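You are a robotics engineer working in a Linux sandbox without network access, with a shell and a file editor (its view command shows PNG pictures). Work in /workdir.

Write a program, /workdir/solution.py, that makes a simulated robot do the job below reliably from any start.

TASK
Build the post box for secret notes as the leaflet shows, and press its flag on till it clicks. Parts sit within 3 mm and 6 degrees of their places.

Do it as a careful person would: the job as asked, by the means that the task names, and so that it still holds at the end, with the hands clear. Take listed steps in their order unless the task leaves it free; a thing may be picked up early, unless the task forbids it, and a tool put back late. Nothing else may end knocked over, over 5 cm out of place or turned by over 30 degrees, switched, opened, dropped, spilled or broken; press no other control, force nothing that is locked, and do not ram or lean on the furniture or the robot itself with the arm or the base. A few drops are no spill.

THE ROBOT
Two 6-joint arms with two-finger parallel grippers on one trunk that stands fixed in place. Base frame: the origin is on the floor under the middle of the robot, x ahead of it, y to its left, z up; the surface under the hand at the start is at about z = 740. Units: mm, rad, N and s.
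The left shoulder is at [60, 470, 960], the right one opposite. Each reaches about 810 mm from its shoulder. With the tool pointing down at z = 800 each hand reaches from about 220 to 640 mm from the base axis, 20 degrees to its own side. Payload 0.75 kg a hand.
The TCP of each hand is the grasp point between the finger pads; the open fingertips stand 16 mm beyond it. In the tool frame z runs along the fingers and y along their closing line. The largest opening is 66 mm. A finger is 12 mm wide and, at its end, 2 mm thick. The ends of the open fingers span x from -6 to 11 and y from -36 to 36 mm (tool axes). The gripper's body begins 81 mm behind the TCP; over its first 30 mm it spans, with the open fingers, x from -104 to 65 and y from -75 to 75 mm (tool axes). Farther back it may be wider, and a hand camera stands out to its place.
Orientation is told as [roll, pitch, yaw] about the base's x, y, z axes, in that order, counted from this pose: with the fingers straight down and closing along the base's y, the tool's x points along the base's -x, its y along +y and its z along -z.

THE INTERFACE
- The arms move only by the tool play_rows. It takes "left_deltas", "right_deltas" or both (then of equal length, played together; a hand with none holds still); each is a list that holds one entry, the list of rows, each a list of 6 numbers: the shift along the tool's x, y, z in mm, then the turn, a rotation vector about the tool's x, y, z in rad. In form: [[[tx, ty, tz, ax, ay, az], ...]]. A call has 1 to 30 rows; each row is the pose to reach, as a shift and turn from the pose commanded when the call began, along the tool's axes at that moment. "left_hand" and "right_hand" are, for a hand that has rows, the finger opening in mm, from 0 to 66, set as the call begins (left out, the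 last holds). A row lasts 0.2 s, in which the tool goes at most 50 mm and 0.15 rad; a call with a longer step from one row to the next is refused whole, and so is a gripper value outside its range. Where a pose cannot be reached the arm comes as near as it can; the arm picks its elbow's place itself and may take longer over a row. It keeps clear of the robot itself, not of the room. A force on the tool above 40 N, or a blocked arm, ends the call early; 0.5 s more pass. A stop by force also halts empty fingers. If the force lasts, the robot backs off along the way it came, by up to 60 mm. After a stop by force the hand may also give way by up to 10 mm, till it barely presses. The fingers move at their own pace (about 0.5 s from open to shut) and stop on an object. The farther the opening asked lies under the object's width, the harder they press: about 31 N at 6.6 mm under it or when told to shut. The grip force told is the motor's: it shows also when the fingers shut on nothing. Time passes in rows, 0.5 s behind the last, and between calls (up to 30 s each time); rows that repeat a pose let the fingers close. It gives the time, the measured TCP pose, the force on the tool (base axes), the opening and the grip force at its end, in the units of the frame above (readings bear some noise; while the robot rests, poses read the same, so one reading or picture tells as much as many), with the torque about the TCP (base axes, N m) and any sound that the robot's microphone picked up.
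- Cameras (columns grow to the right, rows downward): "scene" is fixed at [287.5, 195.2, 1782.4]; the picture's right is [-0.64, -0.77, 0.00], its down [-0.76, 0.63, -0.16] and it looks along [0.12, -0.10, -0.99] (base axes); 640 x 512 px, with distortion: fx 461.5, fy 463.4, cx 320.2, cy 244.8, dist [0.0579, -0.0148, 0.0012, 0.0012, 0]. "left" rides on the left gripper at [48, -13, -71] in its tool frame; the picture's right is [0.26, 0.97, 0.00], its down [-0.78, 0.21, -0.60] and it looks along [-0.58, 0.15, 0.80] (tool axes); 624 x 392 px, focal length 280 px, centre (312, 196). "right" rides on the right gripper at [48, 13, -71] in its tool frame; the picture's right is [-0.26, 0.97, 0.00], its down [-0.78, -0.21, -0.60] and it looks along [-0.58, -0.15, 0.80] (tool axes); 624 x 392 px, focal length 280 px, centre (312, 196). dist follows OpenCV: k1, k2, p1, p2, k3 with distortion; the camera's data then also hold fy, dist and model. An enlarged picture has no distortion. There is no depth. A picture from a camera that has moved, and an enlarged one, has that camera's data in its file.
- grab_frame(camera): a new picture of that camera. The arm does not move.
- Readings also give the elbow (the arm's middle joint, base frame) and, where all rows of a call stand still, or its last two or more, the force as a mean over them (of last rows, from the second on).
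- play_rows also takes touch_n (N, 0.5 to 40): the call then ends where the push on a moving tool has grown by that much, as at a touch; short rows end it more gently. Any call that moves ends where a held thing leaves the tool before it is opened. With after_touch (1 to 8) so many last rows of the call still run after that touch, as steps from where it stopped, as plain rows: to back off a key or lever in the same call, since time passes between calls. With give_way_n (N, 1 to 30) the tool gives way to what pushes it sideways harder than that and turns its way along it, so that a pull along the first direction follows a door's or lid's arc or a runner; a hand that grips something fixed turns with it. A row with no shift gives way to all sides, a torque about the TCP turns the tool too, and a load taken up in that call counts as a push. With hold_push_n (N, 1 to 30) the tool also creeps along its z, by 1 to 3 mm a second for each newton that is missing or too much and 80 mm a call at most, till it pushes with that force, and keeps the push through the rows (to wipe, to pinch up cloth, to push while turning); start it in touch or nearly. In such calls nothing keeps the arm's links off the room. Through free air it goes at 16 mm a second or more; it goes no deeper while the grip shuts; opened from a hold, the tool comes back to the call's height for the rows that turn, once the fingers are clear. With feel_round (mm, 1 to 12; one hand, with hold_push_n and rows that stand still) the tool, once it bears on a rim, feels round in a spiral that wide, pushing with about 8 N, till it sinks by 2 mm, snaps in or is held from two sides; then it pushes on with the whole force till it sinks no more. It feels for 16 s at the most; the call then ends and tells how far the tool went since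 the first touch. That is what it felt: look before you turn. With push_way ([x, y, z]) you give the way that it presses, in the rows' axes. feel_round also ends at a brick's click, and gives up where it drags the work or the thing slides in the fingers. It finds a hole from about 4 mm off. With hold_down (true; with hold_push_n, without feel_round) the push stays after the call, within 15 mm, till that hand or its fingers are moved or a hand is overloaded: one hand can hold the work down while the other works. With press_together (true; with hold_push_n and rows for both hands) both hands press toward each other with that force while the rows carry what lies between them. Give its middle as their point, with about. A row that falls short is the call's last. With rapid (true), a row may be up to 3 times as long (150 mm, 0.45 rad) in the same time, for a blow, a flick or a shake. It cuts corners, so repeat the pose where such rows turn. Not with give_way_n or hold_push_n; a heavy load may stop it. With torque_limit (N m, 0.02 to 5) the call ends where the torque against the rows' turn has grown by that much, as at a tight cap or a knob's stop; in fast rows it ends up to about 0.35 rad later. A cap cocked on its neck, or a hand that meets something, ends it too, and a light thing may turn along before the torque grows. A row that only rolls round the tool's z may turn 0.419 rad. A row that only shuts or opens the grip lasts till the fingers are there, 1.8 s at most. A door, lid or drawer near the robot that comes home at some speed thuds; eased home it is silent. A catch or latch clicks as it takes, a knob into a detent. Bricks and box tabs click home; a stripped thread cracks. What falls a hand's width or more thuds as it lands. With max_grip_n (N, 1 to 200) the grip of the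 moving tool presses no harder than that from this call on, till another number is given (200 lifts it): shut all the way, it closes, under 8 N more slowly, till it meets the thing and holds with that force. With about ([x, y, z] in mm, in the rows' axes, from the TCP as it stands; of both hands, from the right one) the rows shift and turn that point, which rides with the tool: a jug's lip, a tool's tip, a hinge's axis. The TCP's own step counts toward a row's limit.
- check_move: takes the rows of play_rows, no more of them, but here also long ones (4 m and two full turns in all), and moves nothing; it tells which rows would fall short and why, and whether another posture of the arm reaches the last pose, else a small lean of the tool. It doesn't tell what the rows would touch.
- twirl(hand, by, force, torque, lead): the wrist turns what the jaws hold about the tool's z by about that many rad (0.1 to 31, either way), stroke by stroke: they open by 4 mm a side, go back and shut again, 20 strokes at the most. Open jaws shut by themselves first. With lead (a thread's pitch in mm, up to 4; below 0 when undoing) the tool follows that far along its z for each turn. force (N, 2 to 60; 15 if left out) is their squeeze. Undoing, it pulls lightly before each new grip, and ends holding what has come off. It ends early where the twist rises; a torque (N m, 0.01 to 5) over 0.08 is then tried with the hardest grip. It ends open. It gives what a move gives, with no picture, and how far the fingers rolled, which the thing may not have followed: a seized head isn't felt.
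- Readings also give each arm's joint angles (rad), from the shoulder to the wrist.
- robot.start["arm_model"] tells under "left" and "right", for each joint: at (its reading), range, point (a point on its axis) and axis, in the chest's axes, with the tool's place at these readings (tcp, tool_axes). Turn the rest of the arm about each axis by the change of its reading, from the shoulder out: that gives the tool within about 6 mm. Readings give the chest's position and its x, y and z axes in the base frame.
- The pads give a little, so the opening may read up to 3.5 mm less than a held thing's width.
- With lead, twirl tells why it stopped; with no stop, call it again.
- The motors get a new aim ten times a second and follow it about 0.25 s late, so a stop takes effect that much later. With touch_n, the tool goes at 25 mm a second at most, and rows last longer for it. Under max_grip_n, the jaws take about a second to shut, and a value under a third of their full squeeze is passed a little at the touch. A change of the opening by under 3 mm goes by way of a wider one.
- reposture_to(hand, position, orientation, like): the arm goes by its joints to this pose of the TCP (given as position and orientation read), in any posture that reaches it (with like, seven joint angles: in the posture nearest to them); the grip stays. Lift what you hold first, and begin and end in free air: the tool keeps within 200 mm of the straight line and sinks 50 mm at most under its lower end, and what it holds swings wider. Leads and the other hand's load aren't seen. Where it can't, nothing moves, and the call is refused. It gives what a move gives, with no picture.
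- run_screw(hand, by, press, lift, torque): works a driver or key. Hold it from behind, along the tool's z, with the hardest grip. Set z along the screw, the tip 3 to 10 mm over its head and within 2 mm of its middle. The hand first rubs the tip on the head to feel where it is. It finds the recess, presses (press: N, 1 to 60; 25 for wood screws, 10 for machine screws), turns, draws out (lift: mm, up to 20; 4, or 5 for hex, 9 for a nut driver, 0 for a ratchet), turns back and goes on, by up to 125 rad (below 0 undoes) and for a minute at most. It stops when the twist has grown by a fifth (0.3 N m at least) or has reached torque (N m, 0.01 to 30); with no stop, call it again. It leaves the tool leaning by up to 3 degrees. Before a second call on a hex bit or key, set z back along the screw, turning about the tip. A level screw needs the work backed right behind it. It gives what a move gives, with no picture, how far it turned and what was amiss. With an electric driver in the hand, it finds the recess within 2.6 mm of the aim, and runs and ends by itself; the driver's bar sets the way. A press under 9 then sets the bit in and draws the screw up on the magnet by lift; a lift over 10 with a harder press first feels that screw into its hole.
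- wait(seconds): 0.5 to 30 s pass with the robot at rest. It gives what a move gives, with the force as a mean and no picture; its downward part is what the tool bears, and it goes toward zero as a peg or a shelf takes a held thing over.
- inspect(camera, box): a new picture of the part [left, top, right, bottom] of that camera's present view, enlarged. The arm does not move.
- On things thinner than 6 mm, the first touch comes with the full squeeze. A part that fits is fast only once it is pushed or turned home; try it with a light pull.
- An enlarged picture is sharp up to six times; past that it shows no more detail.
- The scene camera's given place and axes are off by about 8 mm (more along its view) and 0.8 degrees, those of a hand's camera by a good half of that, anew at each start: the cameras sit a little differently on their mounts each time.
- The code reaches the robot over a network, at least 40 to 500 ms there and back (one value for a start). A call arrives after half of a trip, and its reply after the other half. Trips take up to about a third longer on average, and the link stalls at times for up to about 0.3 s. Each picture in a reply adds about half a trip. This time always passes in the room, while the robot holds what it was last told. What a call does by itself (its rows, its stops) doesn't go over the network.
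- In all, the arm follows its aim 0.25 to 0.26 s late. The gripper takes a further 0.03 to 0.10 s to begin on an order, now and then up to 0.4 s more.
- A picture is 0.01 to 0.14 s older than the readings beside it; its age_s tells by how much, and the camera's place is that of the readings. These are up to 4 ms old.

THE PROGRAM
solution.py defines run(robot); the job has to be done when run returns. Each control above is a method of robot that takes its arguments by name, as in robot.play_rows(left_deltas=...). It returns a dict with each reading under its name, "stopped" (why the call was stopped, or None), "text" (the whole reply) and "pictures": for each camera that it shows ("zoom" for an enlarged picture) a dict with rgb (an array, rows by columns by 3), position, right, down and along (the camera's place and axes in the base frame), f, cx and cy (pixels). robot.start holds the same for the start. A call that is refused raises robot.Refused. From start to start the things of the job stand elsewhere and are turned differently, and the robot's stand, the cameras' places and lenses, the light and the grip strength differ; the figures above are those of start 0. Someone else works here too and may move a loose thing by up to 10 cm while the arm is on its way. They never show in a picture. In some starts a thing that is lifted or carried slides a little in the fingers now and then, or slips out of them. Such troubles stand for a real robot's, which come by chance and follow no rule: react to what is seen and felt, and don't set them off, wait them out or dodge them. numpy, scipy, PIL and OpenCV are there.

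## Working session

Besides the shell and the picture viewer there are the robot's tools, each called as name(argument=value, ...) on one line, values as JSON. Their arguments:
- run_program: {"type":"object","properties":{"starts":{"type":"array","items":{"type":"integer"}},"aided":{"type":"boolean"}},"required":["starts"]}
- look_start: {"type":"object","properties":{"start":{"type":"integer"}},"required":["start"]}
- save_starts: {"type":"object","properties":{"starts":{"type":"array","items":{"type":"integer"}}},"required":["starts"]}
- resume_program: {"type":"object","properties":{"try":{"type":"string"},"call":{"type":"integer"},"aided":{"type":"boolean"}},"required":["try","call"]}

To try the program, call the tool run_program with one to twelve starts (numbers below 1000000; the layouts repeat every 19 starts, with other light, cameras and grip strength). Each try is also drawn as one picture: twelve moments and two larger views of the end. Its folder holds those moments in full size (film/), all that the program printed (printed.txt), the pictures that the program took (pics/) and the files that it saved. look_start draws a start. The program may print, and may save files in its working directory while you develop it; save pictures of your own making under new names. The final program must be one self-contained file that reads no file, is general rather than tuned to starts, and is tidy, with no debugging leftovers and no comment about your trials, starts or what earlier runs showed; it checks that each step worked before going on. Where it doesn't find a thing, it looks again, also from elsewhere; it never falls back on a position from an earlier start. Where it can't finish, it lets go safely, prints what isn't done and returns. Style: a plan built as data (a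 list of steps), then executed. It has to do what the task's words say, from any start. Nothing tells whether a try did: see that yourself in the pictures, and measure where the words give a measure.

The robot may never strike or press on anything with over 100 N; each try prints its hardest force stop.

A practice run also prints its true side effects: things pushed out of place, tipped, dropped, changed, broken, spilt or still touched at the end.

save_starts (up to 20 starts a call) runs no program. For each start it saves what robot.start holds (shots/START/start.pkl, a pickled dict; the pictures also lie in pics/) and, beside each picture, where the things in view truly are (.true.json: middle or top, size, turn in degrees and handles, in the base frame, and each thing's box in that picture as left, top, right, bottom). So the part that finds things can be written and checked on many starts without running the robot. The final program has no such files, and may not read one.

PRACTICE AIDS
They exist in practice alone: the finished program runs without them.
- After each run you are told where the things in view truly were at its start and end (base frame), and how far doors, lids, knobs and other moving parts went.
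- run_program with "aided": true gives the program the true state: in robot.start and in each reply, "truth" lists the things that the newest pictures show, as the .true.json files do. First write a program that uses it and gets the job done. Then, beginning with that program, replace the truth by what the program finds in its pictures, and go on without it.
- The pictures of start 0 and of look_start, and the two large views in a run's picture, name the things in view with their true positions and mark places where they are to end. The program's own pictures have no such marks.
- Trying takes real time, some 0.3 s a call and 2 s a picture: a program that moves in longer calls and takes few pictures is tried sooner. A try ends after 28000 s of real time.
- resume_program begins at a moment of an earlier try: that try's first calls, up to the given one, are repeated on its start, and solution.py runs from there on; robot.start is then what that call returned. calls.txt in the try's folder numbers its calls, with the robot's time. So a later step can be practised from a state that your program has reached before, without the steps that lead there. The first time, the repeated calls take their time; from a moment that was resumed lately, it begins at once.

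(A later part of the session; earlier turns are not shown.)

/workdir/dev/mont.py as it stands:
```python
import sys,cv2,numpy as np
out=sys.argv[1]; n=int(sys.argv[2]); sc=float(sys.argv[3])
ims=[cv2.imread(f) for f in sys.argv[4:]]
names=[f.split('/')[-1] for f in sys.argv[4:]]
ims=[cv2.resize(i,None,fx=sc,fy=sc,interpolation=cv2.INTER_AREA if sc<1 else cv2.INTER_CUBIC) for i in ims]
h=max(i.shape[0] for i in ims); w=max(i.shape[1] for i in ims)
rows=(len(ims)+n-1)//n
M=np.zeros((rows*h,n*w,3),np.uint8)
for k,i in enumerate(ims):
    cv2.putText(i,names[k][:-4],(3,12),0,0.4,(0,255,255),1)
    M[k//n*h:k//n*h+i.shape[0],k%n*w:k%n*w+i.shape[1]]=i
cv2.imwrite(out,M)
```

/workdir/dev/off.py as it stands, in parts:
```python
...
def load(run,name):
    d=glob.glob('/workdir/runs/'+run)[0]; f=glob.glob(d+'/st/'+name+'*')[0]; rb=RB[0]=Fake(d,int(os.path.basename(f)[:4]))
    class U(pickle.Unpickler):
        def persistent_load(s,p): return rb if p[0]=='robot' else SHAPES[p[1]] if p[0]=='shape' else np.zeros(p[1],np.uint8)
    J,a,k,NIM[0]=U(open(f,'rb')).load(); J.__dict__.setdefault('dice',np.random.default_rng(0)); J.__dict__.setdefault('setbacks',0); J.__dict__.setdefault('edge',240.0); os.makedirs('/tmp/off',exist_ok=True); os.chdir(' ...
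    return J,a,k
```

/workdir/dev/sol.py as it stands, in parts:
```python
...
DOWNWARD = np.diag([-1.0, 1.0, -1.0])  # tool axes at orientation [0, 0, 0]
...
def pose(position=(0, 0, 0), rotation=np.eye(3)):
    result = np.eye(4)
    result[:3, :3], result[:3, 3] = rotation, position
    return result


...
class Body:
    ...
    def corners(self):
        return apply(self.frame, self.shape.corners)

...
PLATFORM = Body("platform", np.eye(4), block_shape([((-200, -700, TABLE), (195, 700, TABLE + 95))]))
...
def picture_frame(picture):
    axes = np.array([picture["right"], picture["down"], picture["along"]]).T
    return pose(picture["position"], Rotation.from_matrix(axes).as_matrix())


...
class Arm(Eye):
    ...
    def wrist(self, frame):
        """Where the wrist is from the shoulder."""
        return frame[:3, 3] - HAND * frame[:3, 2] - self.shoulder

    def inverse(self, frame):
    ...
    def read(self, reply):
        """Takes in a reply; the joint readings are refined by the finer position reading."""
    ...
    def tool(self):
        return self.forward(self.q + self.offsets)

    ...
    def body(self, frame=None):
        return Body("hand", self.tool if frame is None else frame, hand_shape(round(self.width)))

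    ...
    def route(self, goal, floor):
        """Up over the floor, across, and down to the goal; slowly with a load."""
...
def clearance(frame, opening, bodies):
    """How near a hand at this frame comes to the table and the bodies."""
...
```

View /tmp/m.png

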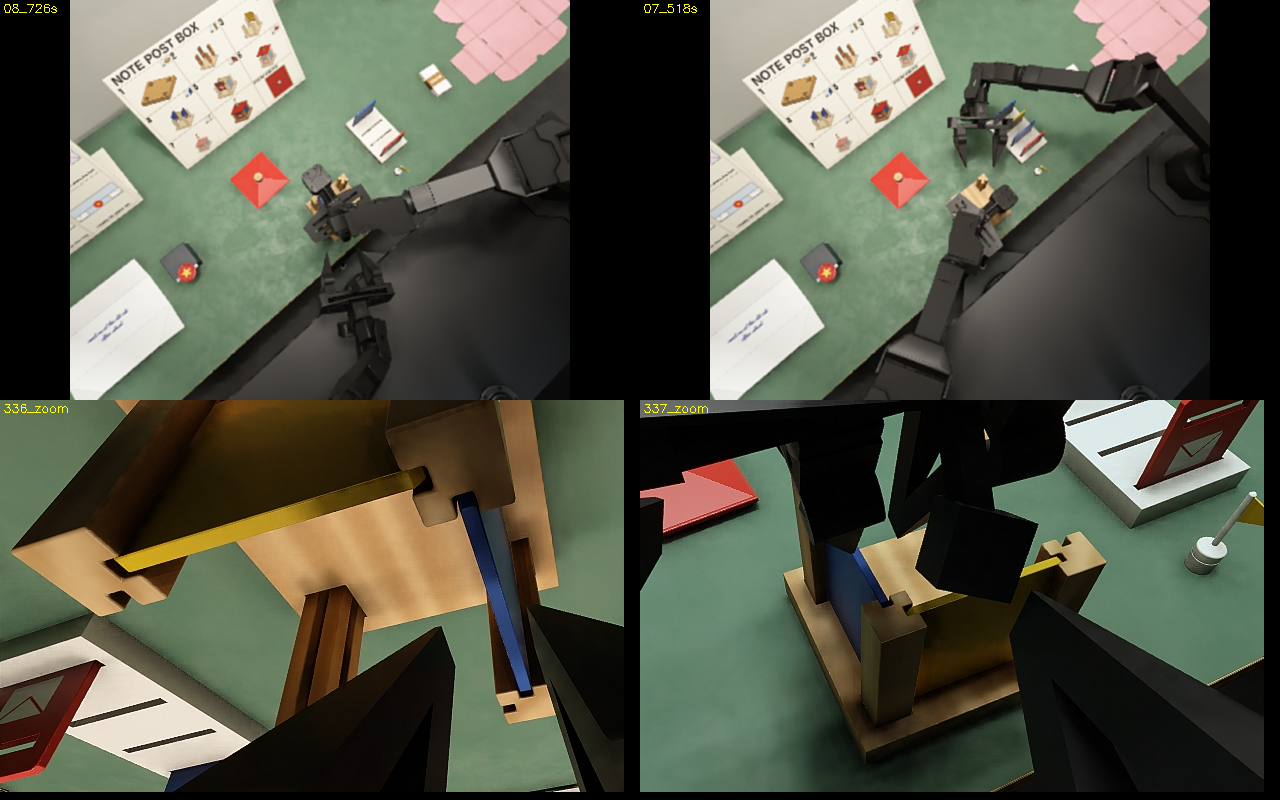

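```bash
cd /workdir; cat > /tmp/a182.py <<'E'
exec(open('/workdir/dev/off.py').read())
st=sorted(glob.glob('/workdir/runs/046_start182/st/*examine*'))
J,a,k=load('046_start182',os.path.basename(st[5])[:-4])
L,R=J.arms
for arm,f in ((R,'336'),(L,'337')):
    cam=picture_frame(json.load(open('/workdir/runs/045_start182/pics/%s_zoom.json'%f)))
    arm.q=arm.inverse(cam@inv(arm.given_mount)); print(arm.name,arm.q,arm.tool[:3,3],arm.tool[:3,2],'wrist',arm.wrist(arm.tool)+arm.shoulder)
R.width=R.opening=18; L.width=L.opening=66
floor=max(t.corners[:,2].max() for t in J.things+[PLATFORM])+22
rest=pose(L.shoulder+(240,0,40),DOWNWARD)
print(clearance(L.tool,66,[R.body()]))
for f in L.route(rest,floor): print(f[:3,3],f[:3,2],round(clearance(f,66,[R.body()]),1),L.inverse(f))
E
python /tmp/a182.py
```

```text
right [ 1.16  0.68  1.2  -0.31  1.18  1.32] [331.15   4.91 872.71] [ 0.34 -0.03 -0.94] wrist [ 262.81   10.46 1060.32]
left [-1.52  0.25  2.17  1.68  0.99  1.03] [243.45  58.36 935.98] [ 0.83 -0.41 -0.37] wrist [  76.81  139.92 1009.99]
0.0
[243.45  58.36 935.98] [ 0.83 -0.41 -0.37] 0.0 [-1.52  0.25  2.17  1.69  0.96  1.05]
[266.49 108.01 942.73] [ 0.88 -0.26 -0.4 ] 7.1 [-1.47  0.17  2.24  1.56  1.02  0.95]
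[283.65 157.97 947.99] [ 0.9  -0.12 -0.43] 19.1 [-1.42  0.09  2.3   1.45  1.06  0.85]
[295.04 206.92 951.91] [ 0.88  0.03 -0.47] 53.2 [-1.36  0.01  2.35  1.33  1.11  0.76]
[301.08 253.64 954.69] [ 0.84  0.16 -0.51] 79.9 [-1.29 -0.07  2.39  1.22  1.14  0.68]
[302.44 297.   956.56] [ 0.78  0.27 -0.56] 117.5 [-1.21 -0.14  2.43  1.11  1.17  0.6 ]
[299.99 336.12 957.78] [ 0.7   0.36 -0.62] 133.0 [-1.12 -0.22  2.45  1.01  1.2   0.53]
[295.78 368.66 958.64] [ 0.6   0.43 -0.67] 189.7 [-1.02 -0.28  2.46  0.9   1.22  0.47]
[294.66 390.5  959.45] [ 0.5   0.47 -0.73] 188.9 [-0.91 -0.31  2.44  0.81  1.24  0.41]
[292.82 410.16 960.51] [ 0.39  0.48 -0.78] 189.1 [-0.79 -0.33  2.41  0.71  1.25  0.36]
[290.41 427.59 962.15] [ 0.29  0.47 -0.83] 190.8 [-0.67 -0.36  2.39  0.62  1.25  0.31]
[287.5  442.52 964.68] [ 0.2   0.43 -0.88] 194.1 [-0.54 -0.38  2.36  0.52  1.26  0.27]
[284.3  454.55 968.39] [ 0.12  0.37 -0.92] 199.4 [-0.42 -0.39  2.33  0.42  1.28  0.23]
[281.25 463.28 973.54] [ 0.06  0.29 -0.95] 206.7 [-0.3  -0.41  2.3   0.31  1.3   0.18]
[279.05 468.56 980.38] [ 0.01  0.2  -0.98] 216.4 [-0.19 -0.42  2.27  0.21  1.32  0.13]
[285.39 469.98 989.11] [-0.    0.1  -0.99] 228.4 [-0.09 -0.41  2.22  0.11  1.35  0.07]
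[300.1 470.  999.9] [-0.  0. -1.] 242.9 [ 0.   -0.37  2.15  0.    1.36  0.  ]
[300.1 470.  999.9] [ 0.  0. -1.] 242.9 [ 0.   -0.37  2.15  0.    1.36  0.  ]
```

```bash
cd /workdir; python - <<'E'
import json,glob,os
d='/workdir/runs/045_start192'
L=[l.split() for l in open(d+'/calls.txt')]
pics=sorted(glob.glob(d+'/pics/*_zoom.json'),key=lambda f:int(os.path.basename(f).split('_')[0]))
ins=[l for l in L if l[-1]=='inspect']; P=dict(zip([l[0] for l in ins],pics))
out=[]
for l in L[470:]:
    p=P.get(l[0])
    if p:
        j=json.load(open(p)); out.append('%s:%s%s'%(l[0],os.path.basename(p).split('_')[0],'S' if j['position'][2]>1500 else str([round(x) for x in j['position']]).replace(' ','')))
print(' '.join(out))
E
```

```text
486:542[463,304,1003] 488:544[365,262,894] 498:555[259,-62,983] 499:556[360,-258,973] 504:561[258,-63,975] 505:562[360,-257,973] 510:567[259,-62,964] 511:568[360,-257,972] 514:571[258,-63,966] 515:572[360,-256,972] 518:575[258,-63,965] 519:576[360,-256,972] 522:579[258,-64,964] 523:580[360,-256,972] 530:587[258,-62,950] 531:588[360,-256,972] 533:591[258,-62,961] 534:592[360,-256,972] 540:598[252,-63,961] 541:599[360,-256,971] 547:605[251,-63,944] 548:606[360,-256,971] 550:608[252,-65,944] 551:609[360,-256,971] 553:611[252,-65,944] 554:612[360,-256,971] 559:617[251,-66,943] 560:618[360,-256,971] 565:623[252,-67,942] 566:624[360,-256,971] 569:628[252,-68,941] 570:629[360,-256,971] 578:637[258,-70,957] 579:638[360,-256,971] 585:644S 586:645S 587:646S 591:650[254,-65,970] 592:651[433,-231,978] 597:657[253,-66,961] 598:658[432,-230,977] 603:663[252,-64,947] 604:664[432,-230,976] 607:667[252,-65,944] 608:668[432,-230,976] 610:670[252,-65,943] 611:671[432,-230,975] 616:676[252,-66,943] 617:677[432,-230,975] 620:680[252,-68,943] 621:681[432,-230,975] 625:685[253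,-68,943] 626:686[432,-230,975] 631:691[252,-68,943] 632:692[432,-230,975] 633:693[252,-68,943] 634:694[432,-230,975] 635:695[252,-68,943] 636:696[432,-230,975] 637:697[252,-68,943] 638:698[432,-230,975] 639:699[252,-68,943] 640:701[432,-230,975] 644:705[253,-68,942] 645:706[431,-230,974] 649:710[254,-70,942] 650:711[431,-230,974] 656:717[259,-76,963] 657:718[431,-230,974] 662:723[256,-72,952] 663:724[431,-230,974] 671:732[252,-69,960] 672:733[431,-230,974] 678:740[252,-69,945] 679:741[431,-230,974] 681:743[252,-68,944] 682:744[431,-230,974] 683:745[252,-68,944] 684:746[431,-230,974] 688:750[252,-69,944] 689:751[431,-230,974] 694:756[253,-70,943] 695:757[431,-230,974] 698:760[254,-70,943] 699:761[431,-230,974] 704:766[252,-70,943] 705:767[431,-230,974] 706:768[252,-70,943] 707:769[431,-230,974] 708:770[252,-70,943] 709:771[431,-230,974] 710:772[252,-70,943] 711:773[431,-230,974] 713:775[252,-70,943] 714:776[431,-230,974] 717:779[253,-71,942] 718:780[431,-230,974] 722:784[254,-72,942] 723:785[431,-230,974] 728:791[253,-71,943] 729:792[431,-230,974] 730:793[254,-71,943] 731:794[431,-230,974] 732:795[254,-71,942] 733:796[431,-230,974] 734:797[254,-71,942] 735:798[431,-230,974] 737:800[254,-72,942] 738:801[431,-230,974] 741:804[255,-73,942] 742:805[431,-230,974] 747:810[256,-73,941] 748:811[431,-230,974] 754:817S 755:818S 756:819S 772:836[440,407,1006] 774:838[422,456,1060] 776:840[506,230,886] 788:852[242,-68,960] 789:853[318,-354,1016] 794:858[260,-69,966] 795:859[318,-353,1015] 798:862[261,-69,962] 799:863[318,-353,1015] 803:868[261,-69,962] 804:869[318,-353,1014] 807:872[261,-68,962] 808:873[318,-353,1014] 812:877[263,-67,960] 813:878[318,-353,1014] 821:886[245,-69,953] 822:887[318,-353,1014] 825:890[244,-68,937] 826:891[318,-353,1014] 830:895[222,-69,986] 831:896[318,-353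,1014]
```

```bash
cd /workdir; p=runs/045_start192/pics; python dev/mont.py /tmp/m.png 4 0.62 $p/555_zoom.png $p/556_zoom.png $p/567_zoom.png $p/568_zoom.png $p/587_zoom.png $p/588_zoom.png $p/605_zoom.png $p/606_zoom.png $p/628_zoom.png $p/629_zoom.png $p/663_zoom.png $p/664_zoom.png $p/710_zoom.png $p/711_zoom.png $p/810_zoom.png $p/811_zoom.png; python dev/mont.py /tmp/m2.png 4 0.62  $p/840_zoom.png $p/838_zoom.png $p/852_zoom.png $p/853_zoom.png $p/858_zoom.png $p/859_zoom.png $p/868_zoom.png $p/869_zoom.png $p/877_zoom.png $p/878_zoom.png $p/886_zoom.png $p/887_zoom.png $p/890_zoom.png $p/891_zoom.png $p/895_zoom.png $p/896_zoom.png
```

```text
(no output)
```

View /tmp/m.png

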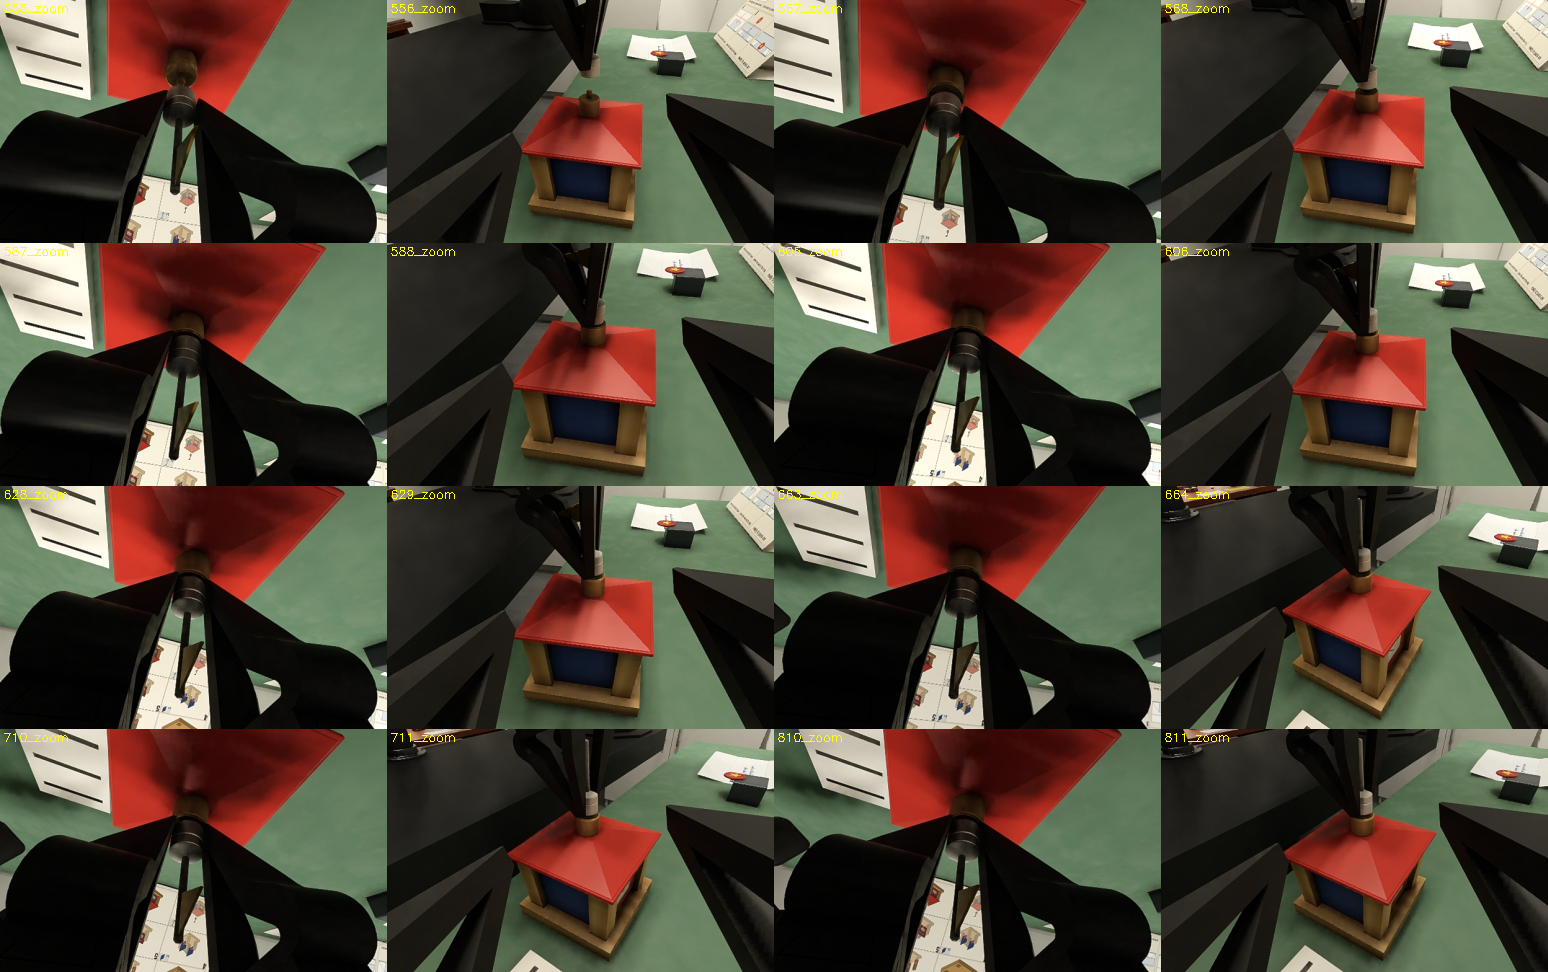

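View /tmp/m2.png

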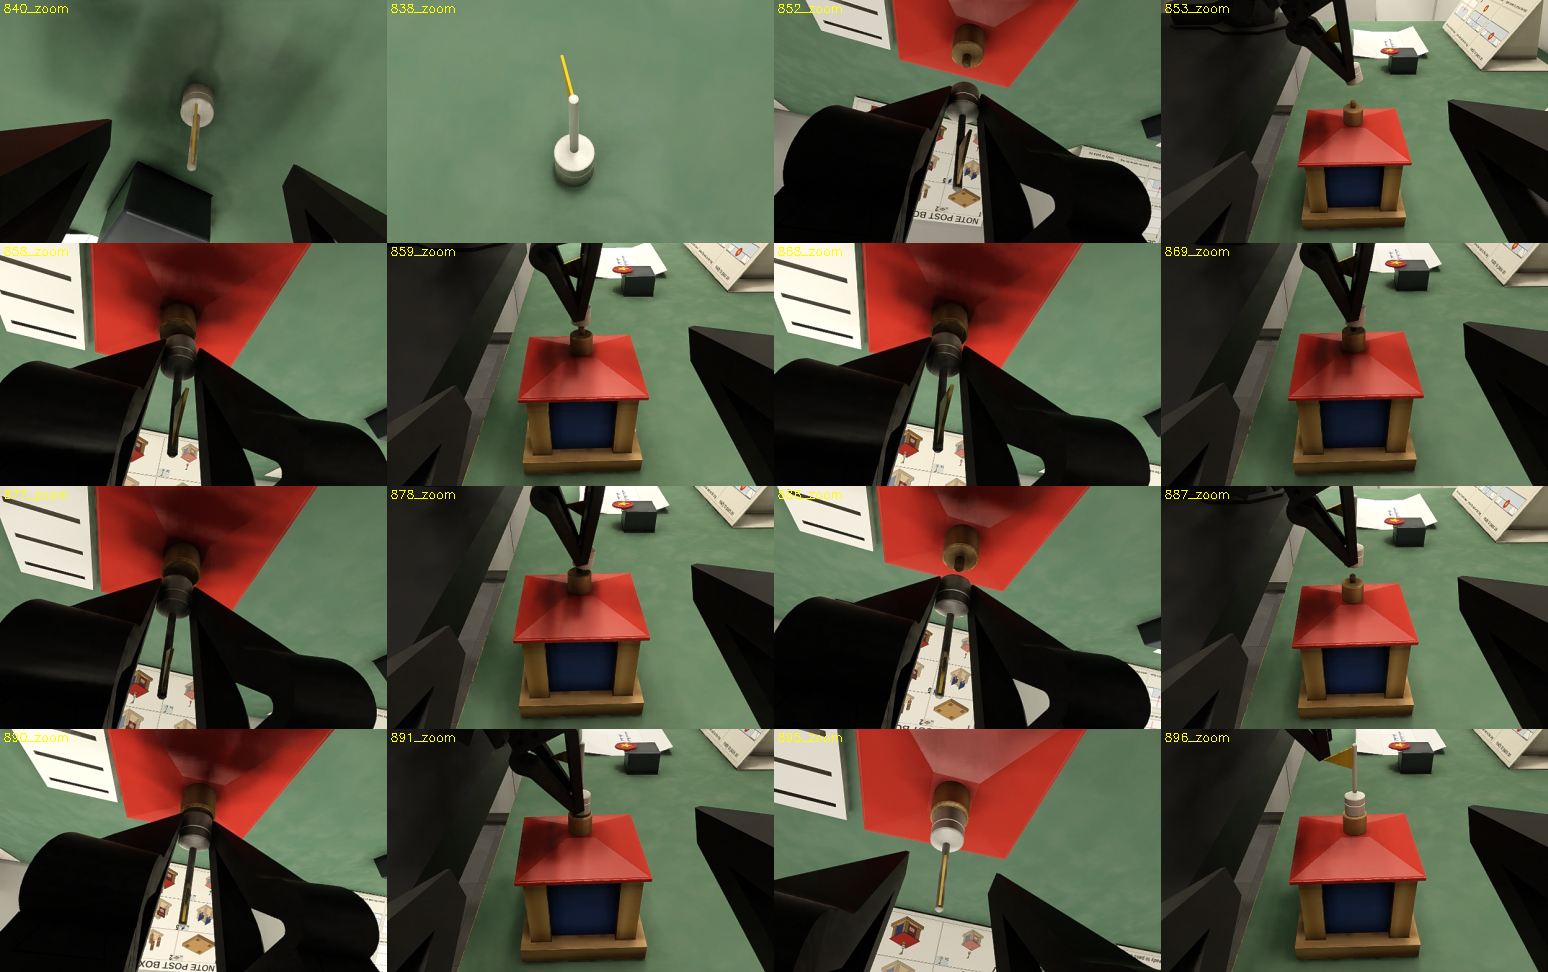

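```bash
cd /workdir; for d in runs/046_start192 runs/046_start182 runs/044_start180; do echo == $d; awk '/build .* flag/{f=1} f' $d/log.txt | grep -v "sight\|pennant" | cut -c1-150 | tail -22; done; grep -n "note" dev/src/40_arm.py dev/src/80_job.py | cut -c1-170
```

```text
== runs/046_start192
 511  1326 v085 spot 0.82 0.82 [412.49 199.69 741.06] -0.6
 516  1335 l down [ 0.17  0.98 -0.59  0.    0.07  0.22] F [ 0.5  0.9 -1.6] w 33.7 trim [0. 0. 0.]
 517  1337 l closed [ 0.38  0.78 -0.18  0.03  0.06  0.15] F [-1.1  1.4 -0.1] w 17.1 trim [0. 0. 0.]
 524  1361 v086 gauge part [0.72, 0.62] box [0.82, 0.81] ([0.76, 0.71, 0.3, 0.64, 0.39], 12, np.float64(0.9)) base [311.92 -58.42 739.98] -179.93
 527  1369 l sink [ 0.81  0.64 15.86  0.15 -0.72  0.35] F [ 0.   0.7 -1.9] w 17.1 trim [ 2. -1.  5.]
 528  1370 l sink [-0.01  0.44 19.51  0.06 -0.48  0.3 ] F [-0.2  1.7 -1.3] w 17.1 trim [ 3. -3.  9.]
 530  1370 v087 gauge part [0.71, 0.72] box [0.82, 0.81] ([0.83, 0.67, 0.58, 0.57, 0.18], 5.0, np.float64(0.9)) base [312.29 -58.29 739.92] -179.96
 530  1370 l ready [-0.1   0.18 19.61 -0.29 -0.65 -0.07] F [-0.2  1.7 -1.3] w 17.1 trim [ 3. -3.  9.]
 531  1378 l sink [-0.85 -0.37 12.2  -0.64 -0.5  -0.58] F [ 3.7 -8.9  0.2] w 17.1 trim [ 4. -3.  8.]
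 532  1379 l sink [-0.5   0.59 11.27 -0.47 -0.6  -0.62] F [ 3.5 -9.   0.5] w 17.1 trim [ 4. -1.  1.]
 533  1381 l sink [ 0.4   0.2  15.06 -0.58 -0.55 -0.01] F [ 2.  -3.9 -1.1] w 17.1 trim [ 6. -0. -6.]
 534  1387 l sink [-0.02  0.02  5.48 -0.67 -0.45 -0.07] F [ 2.6 -3.6 -0.5] w 17.1 trim [ 6. -1. -7.]
 535  1389 l sink [-0.48 -0.09  5.79 -0.72 -0.33 -0.1 ] F [-0.7  2.3 -0.9] w 17.1 trim [ 7. -1. -8.]
 537  1389 v088 gauge part [0.69, 0.68] box [0.79, 0.85] ([0.78, 0.77, 0.7, 0.58, 0.37], 5.0, np.float64(0.8)) base [311.64 -58.05 739.92] -179.83
 537  1389 l tried [-0.47 -0.18  5.77 -1.04 -0.29 -0.34] F [-0.7  2.3 -0.9] w 17.1 trim [ 7. -1. -8.] 5.8
 538  1394 l sink [-0.87 -0.26  1.05 -1.17  0.13 -0.11] F [ 3.1 -7.4  1.3] w 17.1 trim [  7.   0. -12.]
   call 539 play_rows heard: snap
 539  1397 l sink [-0.91 -0.7   0.7  -1.31  0.2   0.02] F [ 3.  -5.4  5. ] w 17.1 trim [  7.   2. -13.]
 543  1401 v089 examine 0.85 0.75 [ 0.05 -0.56  0.25] [0.54 0.21 0.33]
 543  1401 v090 examine 0.85 0.77 [-0.18 -0.97  0.39] [0.94 0.46 1.51]
The post box is built.
real time 1245 cpu 215
== runs/046_start182
 434  1124 v078 spot 0.79 0.79 [ 319.46 -228.46  741.2 ] 0.8
 437  1130 r down [-0.33  0.67 -0.33  0.09 -0.2   0.1 ] F [1.7 1.1 1.4] w 33.6 trim [0. 0. 0.]
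 438  1132 r closed [-0.28  0.68 -0.61  0.2  -0.24 -0.02] F [-0.7  2.   5.7] w 17.1 trim [0. 0. 0.]
 446  1162 v079 gauge part [0.81, 0.69] box [0.84, 0.79] ([0.78, 0.79, 0.75, 0.74, 0.54], 12, np.float64(0.9)) base [349.01 -35.81 739.85] -1.92
 449  1171 r sink [ 0.2   0.19 17.95 -0.06 -0.03  0.05] F [ 0.8 -0.2  0.8] w 17.1 trim [ 2.  2. -0.]
 450  1172 r sink [ 0.41  0.1  17.64 -0.1  -0.08  0.04] F [-0.1 -0.7  1.6] w 17.1 trim [3. 2. 0.]
 452  1172 v080 gauge part [0.78, 0.68] box [0.74, 0.77] ([0.8, 0.77, 0.77, 0.68, 0.6], 5.0, np.float64(0.9)) base [348.83 -35.8  739.88] -2.03
 452  1172 r ready [ 0.2   0.23 17.38 -0.32 -0.03  1.37] F [-0.1 -0.7  1.6] w 17.1 trim [3. 2. 0.]
 453  1179 r sink [ 1.02 -0.91 12.48 -0.79 -0.28  0.63] F [-1.8 -2.  -0.3] w 17.1 trim [ 4.  2. 17.]
 454  1180 r sink [-1.19  0.54 12.05 -0.41  0.3  -0.07] F [ 0.4 -0.2  0.7] w 17.1 trim [ 3. -1. 25.]
 455  1182 r sink [-0.65  0.14 10.05 -0.5  -0.01 -0.01] F [-0.1  2.1  1.4] w 17.1 trim [ 3.  2. 24.]
 456  1185 r sink [-0.59  0.56  7.87 -0.45  0.11 -0.08] F [0.1 1.1 1.9] w 17.1 trim [ 2.  4. 24.]
 457  1188 r sink [ 0.1   0.08  3.55 -0.51  0.01 -0.09] F [1.1 1.8 0.4] w 17.1 trim [ 2.  6. 23.]
 459  1188 v081 gauge part [0.75, 0.62] box [0.85, 0.79] ([0.76, 0.72, 0.72, 0.54, 0.33], 5.0, np.float64(0.9)) base [349.23 -35.47 740.65] -2.03
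 459  1188 r tried [ 0.23 -0.17  2.43 -0.36 -0.    0.26] F [1.1 1.8 0.4] w 17.1 trim [ 2.  6. 23.] 2.4
 460  1194 r sink [-0.15  0.41 -0.16 -0.27  0.12  0.22] F [0.4 0.4 2.5] w 17.1 trim [ 2.  5. 26.]
   call 461 play_rows heard: snap
 461  1196 r sink [-0.25  0.41 -1.34 -0.27  0.12 -0.  ] F [ 0.4 -0.5  8.2] w 17.1 trim [ 3.  6. 29.]
 465  1200 v082 examine 0.84 0.79 [ 0.67 -0.44  0.41] [ 0.13 -0.07 -0.11]
 465  1200 v083 examine 0.84 0.81 [ 0.94 -0.72  0.6 ] [ 0.26 -0.15 -0.97]
The post box is built.
real time 1124 cpu 200
== runs/044_start180
 610  1651 v111 spot 0.81 0.81 [369.96 200.9  741.6 ] -0.2
 613  1658 l down [ 0.6  -0.8   0.12 -0.19 -0.1   0.13] F [ 0.9 -0.2  1.6] w 33.9 trim [0. 0. 0.]
 614  1659 l closed [ 0.51 -0.41 -0.19 -0.14 -0.07  0.26] F [ 0.4 -1.9  5.7] w 16.5 trim [0. 0. 0.]
 622  1690 v112 gauge part [0.78, 0.71] box [0.81, 0.82] ([0.83, 0.78, 0.76, 0.77, 0.72], 12, np.float64(0.6)) base [357.99  -6.53 739.35] -90.59
 625  1700 l sink [-0.23 -0.56 20.18  0.04 -0.07  0.01] F [ 0.6 -0.5  0.8] w 16.5 trim [-1. -0. -1.]
 626  1703 l sink [-0.33 -0.43 15.77 -0.04 -0.15  0.14] F [ 0.9 -0.9  1.7] w 16.5 trim [-3. -1. -1.]
 628  1703 v113 gauge part [0.73, 0.7] box [0.89, 0.81] ([0.78, 0.78, 0.74, 0.76, 0.61], 5.0, np.float64(0.6)) base [358.23  -6.97 739.57] -90.53
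 628  1703 l ready [-0.32 -0.53 15.2   0.36  0.16  0.23] F [ 0.9 -0.9  1.7] w 16.5 trim [-3. -1. -1.]
 629  1709 l sink [ 1.34 -0.58 13.81  0.39 -0.32  0.22] F [0.7 0.1 0.9] w 16.5 trim [-5. -2.  2.]
 630  1711 l sink [ 0.19 -0.03 12.13  0.48 -0.12  0.24] F [ 0.6 -1.   1.7] w 16.5 trim [-2. -5.  5.]
 631  1714 l sink [-0.26  0.49  9.88  0.69  0.12 -0.23] F [-0.3 -0.5  1.1] w 16.5 trim [-2. -5.  8.]
 632  1716 l sink [ 0.01 -0.17  5.25  0.57  0.05 -0.29] F [-0.2 -0.5  1.5] w 16.5 trim [-1. -4.  5.]
 633  1718 l sink [ 0.57 -1.06  3.9   0.3  -0.15 -0.18] F [-0.7  0.9  0.7] w 16.5 trim [-2. -4.  1.]
 635  1718 v114 gauge part [0.8, 0.76] box [0.86, 0.8] ([0.85, 0.8, 0.82, 0.81, 0.62], 5.0, np.float64(0.6)) base [358.09  -6.73 739.44] -90.53
 635  1718 l tried [-0.18 -0.25  3.76  0.37  0.01  0.2 ] F [-0.7  0.9  0.7] w 16.5 trim [-2. -4.  1.] 3.8
 636  1724 l sink [-0.97  0.39  1.1   0.47  0.1   0.24] F [ 1.6 -2.3  3.9] w 16.5 trim [-3. -4.  4.]
   call 637 play_rows heard: snap
 637  1727 l sink [-1.38  1.16  0.34  0.7   0.25  0.26] F [ 0.6 -0.9  5.8] w 16.5 trim [-5. -2.  7.]
 641  1731 v115 examine 0.80 0.71 0.69 [ 0.65 -0.36  0.73] [ 0.3   0.38 -1.25]
   first flag True
The post box is built.
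real time 2546 cpu 306
dev/src/80_job.py:38:            note(fit, "spot", round(fit.support([part]), 2), part.position, np.degrees(wrap(yaw_of(root.frame) - yaw_of(was))).round(1))
dev/src/80_job.py:66:        note(arm, "down", tool)
dev/src/80_job.py:70:        note(arm, "closed", tool)
dev/src/80_job.py:112:            note(arm, "put", None, offset())
dev/src/80_job.py:125:                note("righting", way[0].name, part.kind, way[2].pinch[:3, 3], np.degrees(np.arccos(-way[2].frame[2, 2])).round())
dev/src/80_job.py:139:        note("slide", arm.name, place_of(path[0]), place_of(path[-1]), grasp.pinch[:3, 3], round(grasp.cost, 2))
dev/src/80_job.py:146:        note(arm, "slid", path[-1] @ grip)
dev/src/80_job.py:265:        note(fit, "gauge", part, box, [round(r[0], 2) for r in results], reach, aligned.spread[0].round(1))
dev/src/80_job.py:286:        note(arm, "sink", self.offset(arm.load, seat))
dev/src/80_job.py:298:        note(arm, "ready", self.offset(part, seat))
dev/src/80_job.py:303:        note(arm, "tried", self.offset(part, seat), self.height(part, seat).round(1))
dev/src/80_job.py:333:            note(arm, "pressed", self.offset(part, seat), self.height(part, seat).round(1))
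dev/src/80_job.py:345:            note(arm, "lifted", self.offset(part, seat), lifted)
dev/src/80_job.py:368:        """Whether two views show a part in its seat. If they don't, the part is noted where they show it."""
dev/src/80_job.py:376:            note(fit, "examine", round(fit.support([part]), 2), error[:3], np.degrees(error[3:]))
dev/src/80_job.py:403:            note("build", arm.name, kind, round(float(_), 2), part.position, seat[:3, 3], grasp.pinch[:3, 3], np.degrees(np.arccos(-grasp.frame[2, 2
```

```bash
cd /workdir; for d in runs/03[89]_* runs/04[0-46]_*; do [ -f $d/log.txt ] && echo $d gauges $(awk '/build .* flag/{f=1} f' $d/log.txt | grep -c "gauge part") tried $(awk '/build .* flag/{f=1} f' $d/log.txt | grep -c " tried ") $(awk '/build .* flag/{f=1} f' $d/log.txt | grep "build .* flag" | tail -1| sed 's/.*\] \[/[/') $(awk '/build .* flag/{f=1} f' $d/log.txt | grep -B1 "snap" | head -1 | sed 's/.*F \[/F [/' | cut -c1-22); done | cut -c6-
```

```text
038_start140 gauges 0 tried 0
038_start141 gauges 0 tried 0
038_start142 gauges 0 tried 0
038_start143 gauges 0 tried 0
038_start144 gauges 0 tried 0
038_start145 gauges 0 tried 0
038_start146 gauges 0 tried 0
038_start147 gauges 0 tried 0
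038_start148 gauges 0 tried 0
038_start149 gauges 0 tried 0
039_start150 gauges 3 tried 1 [ 0. 0. 13.5] 10.0 F [1. 0.9 2.6] w 16.4
039_start151 gauges 3 tried 1 [ 0. 0. 13.5] 10.0 F [-1.1 0.7 0.9] w 1
039_start152 gauges 3 tried 1 [ 0. 0. 13.5] 10.0 F [-0.5 -0.9 1.8] w 1
039_start153 gauges 13 tried 4 [ 0. 0. 13.5] 10.0 F [ 1. -0.5 2.1] w 1
039_start154 gauges 3 tried 1 [ 0. 0. 13.5] 10.0 F [ 0.9 -1.2 3.6] w 1
039_start155 gauges 7 tried 3 [ 0. 0. 13.5] 10.0 F [-0.2 -0.7 4.5] w 1
039_start156 gauges 3 tried 1 [ 0. 0. 13.5] 29.0 F [-0.4 0.7 1.5] w 1
039_start157 gauges 6 tried 2 [ 0. 0. 13.5] 19.0 F [-1.1 -0.4 2.6] w 1
039_start158 gauges 3 tried 1 [ 0. 0. 13.5] 10.0 F [0.4 0.3 2.4] w 16.5
039_start159 gauges 3 tried 1 [ 0. 0. 13.5] 19.0 F [-1.6 -0.9 0.7] w 1
041_start160 gauges 5 tried 1 [ 0. 0. 11.5] 0.0 F [-0.1 -1.7 1.8] w 1
041_start161 gauges 5 tried 1 [ 0. 0. 11.5] 10.0 F [-1.3 0.9 2.7] w 1
041_start162 gauges 5 tried 1 [ 0. 0. 11.5] 10.0 F [0.6 0.2 2.7] w 16.9
041_start163 gauges 5 tried 1 [ 0. 0. 11.5] 0.0 F [ 1. -0.5 2.8] w 1
042_start161 gauges 0 tried 0
042_start163 gauges 0 tried 0
042_start164 gauges 0 tried 0
042_start165 gauges 0 tried 0
043_start166 gauges 3 tried 1 [ 0. 0. 11.5] 10.0 F [-0.7 -0.4 2.8] w 1
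043_start167 gauges 0 tried 0
043_start168 gauges 3 tried 1 [ 0. 0. 13.5] 19.0 F [-0.1 1.1 0.8] w 1
043_start169 gauges 3 tried 1 [ 0. 0. 11.5] 0.0 F [-0.2 -0.2 2.8] w 1
043_start170 gauges 5 tried 2 [ 0. 0. 11.5] 0.0 F [-1. 0. 1.8] w 1
043_start171 gauges 3 tried 1 [ 0. 0. 11.5] 0.0 F [0.8 0.3 1. ] w 17.1
043_start172 gauges 3 tried 1 [ 0. 0. 11.5] 0.0 F [ 0.4 -2.5 1.6] w 1
043_start173 gauges 3 tried 1 [ 0. 0. 11.5] 10.0 F [-0.9 1.1 1.6] w 1
043_start174 gauges 3 tried 1 [ 0. 0. 11.5] 0.0 F [-0.4 -0.9 0.2] w 1
043_start175 gauges 3 tried 1 [ 0. 0. 11.5] 0.0 F [0.3 0.6 4.1] w 16.8
043_start176 gauges 3 tried 1 [ 0. 0. 11.5] 10.0 F [1. 0.4 1.2] w 16.7
043_start177 gauges 3 tried 1 [ 0. 0. 11.5] 0.0 F [0.1 0.4 1.5] w 16.8
044_start167 gauges 3 tried 1 [ 0. 0. 13.5] 10.0 F [0.2 1.9 0.6] w 16.9
044_start173 gauges 0 tried 0
044_start176 gauges 3 tried 1 [ 0. 0. 11.5] 10.0 F [-0.2 0.1 3.2] w 1
044_start178 gauges 3 tried 1 [ 0. 0. 13.5] 19.0 F [0.6 0. 3.5] w 16.9
044_start179 gauges 3 tried 1 [ 0. 0. 11.5] 0.0 F [1.2 1.9 1.2] w 17.0
044_start180 gauges 3 tried 1 [ 0. 0. 11.5] 10.0 F [ 1.6 -2.3 3.9] w 1
046_start182 gauges 3 tried 1 [ 0. 0. 11.5] 0.0 F [0.4 0.4 2.5] w 17.1
046_start184 gauges 0 tried 0
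046_start192 gauges 3 tried 1 [ 0. 0. 11.5] 10.0 F [ 3.1 -7.4 1.3] w 1
```

```bash
cd /workdir; python - <<'E'
import cv2,numpy as np
p='/workdir/runs/045_start192/pics/%d_zoom.png'
import json
def crop(n,P=(315,-60,882)):
    im=cv2.imread(p%n); j=json.load(open((p%n)[:-4]+'.json'))
    d=np.array(P)-j['position']; z=d@j['along']; u=j['cx']+j['f']*(d@j['right'])/z; v=j['cy']+j['f']*(d@j['down'])/z; s=j['f']/z
    k=4.0/s
    M=np.array([[k,0,130-k*u],[0,k,190-k*v]]); o=cv2.warpAffine(im,M,(260,330),flags=cv2.INTER_CUBIC)
    o=(255*(o/255.)**0.6).astype(np.uint8); cv2.putText(o,str(n),(4,16),0,.5,(0,255,255),1); return o
rows=[[556,562,568,572,576,580],[588,592,599,606,609,612],[853,859,863,869,873,878]]
cv2.imwrite('/tmp/m.png',np.vstack([np.hstack([crop(n) for n in r]) for r in rows]))
E
```

```text
(no output)
```

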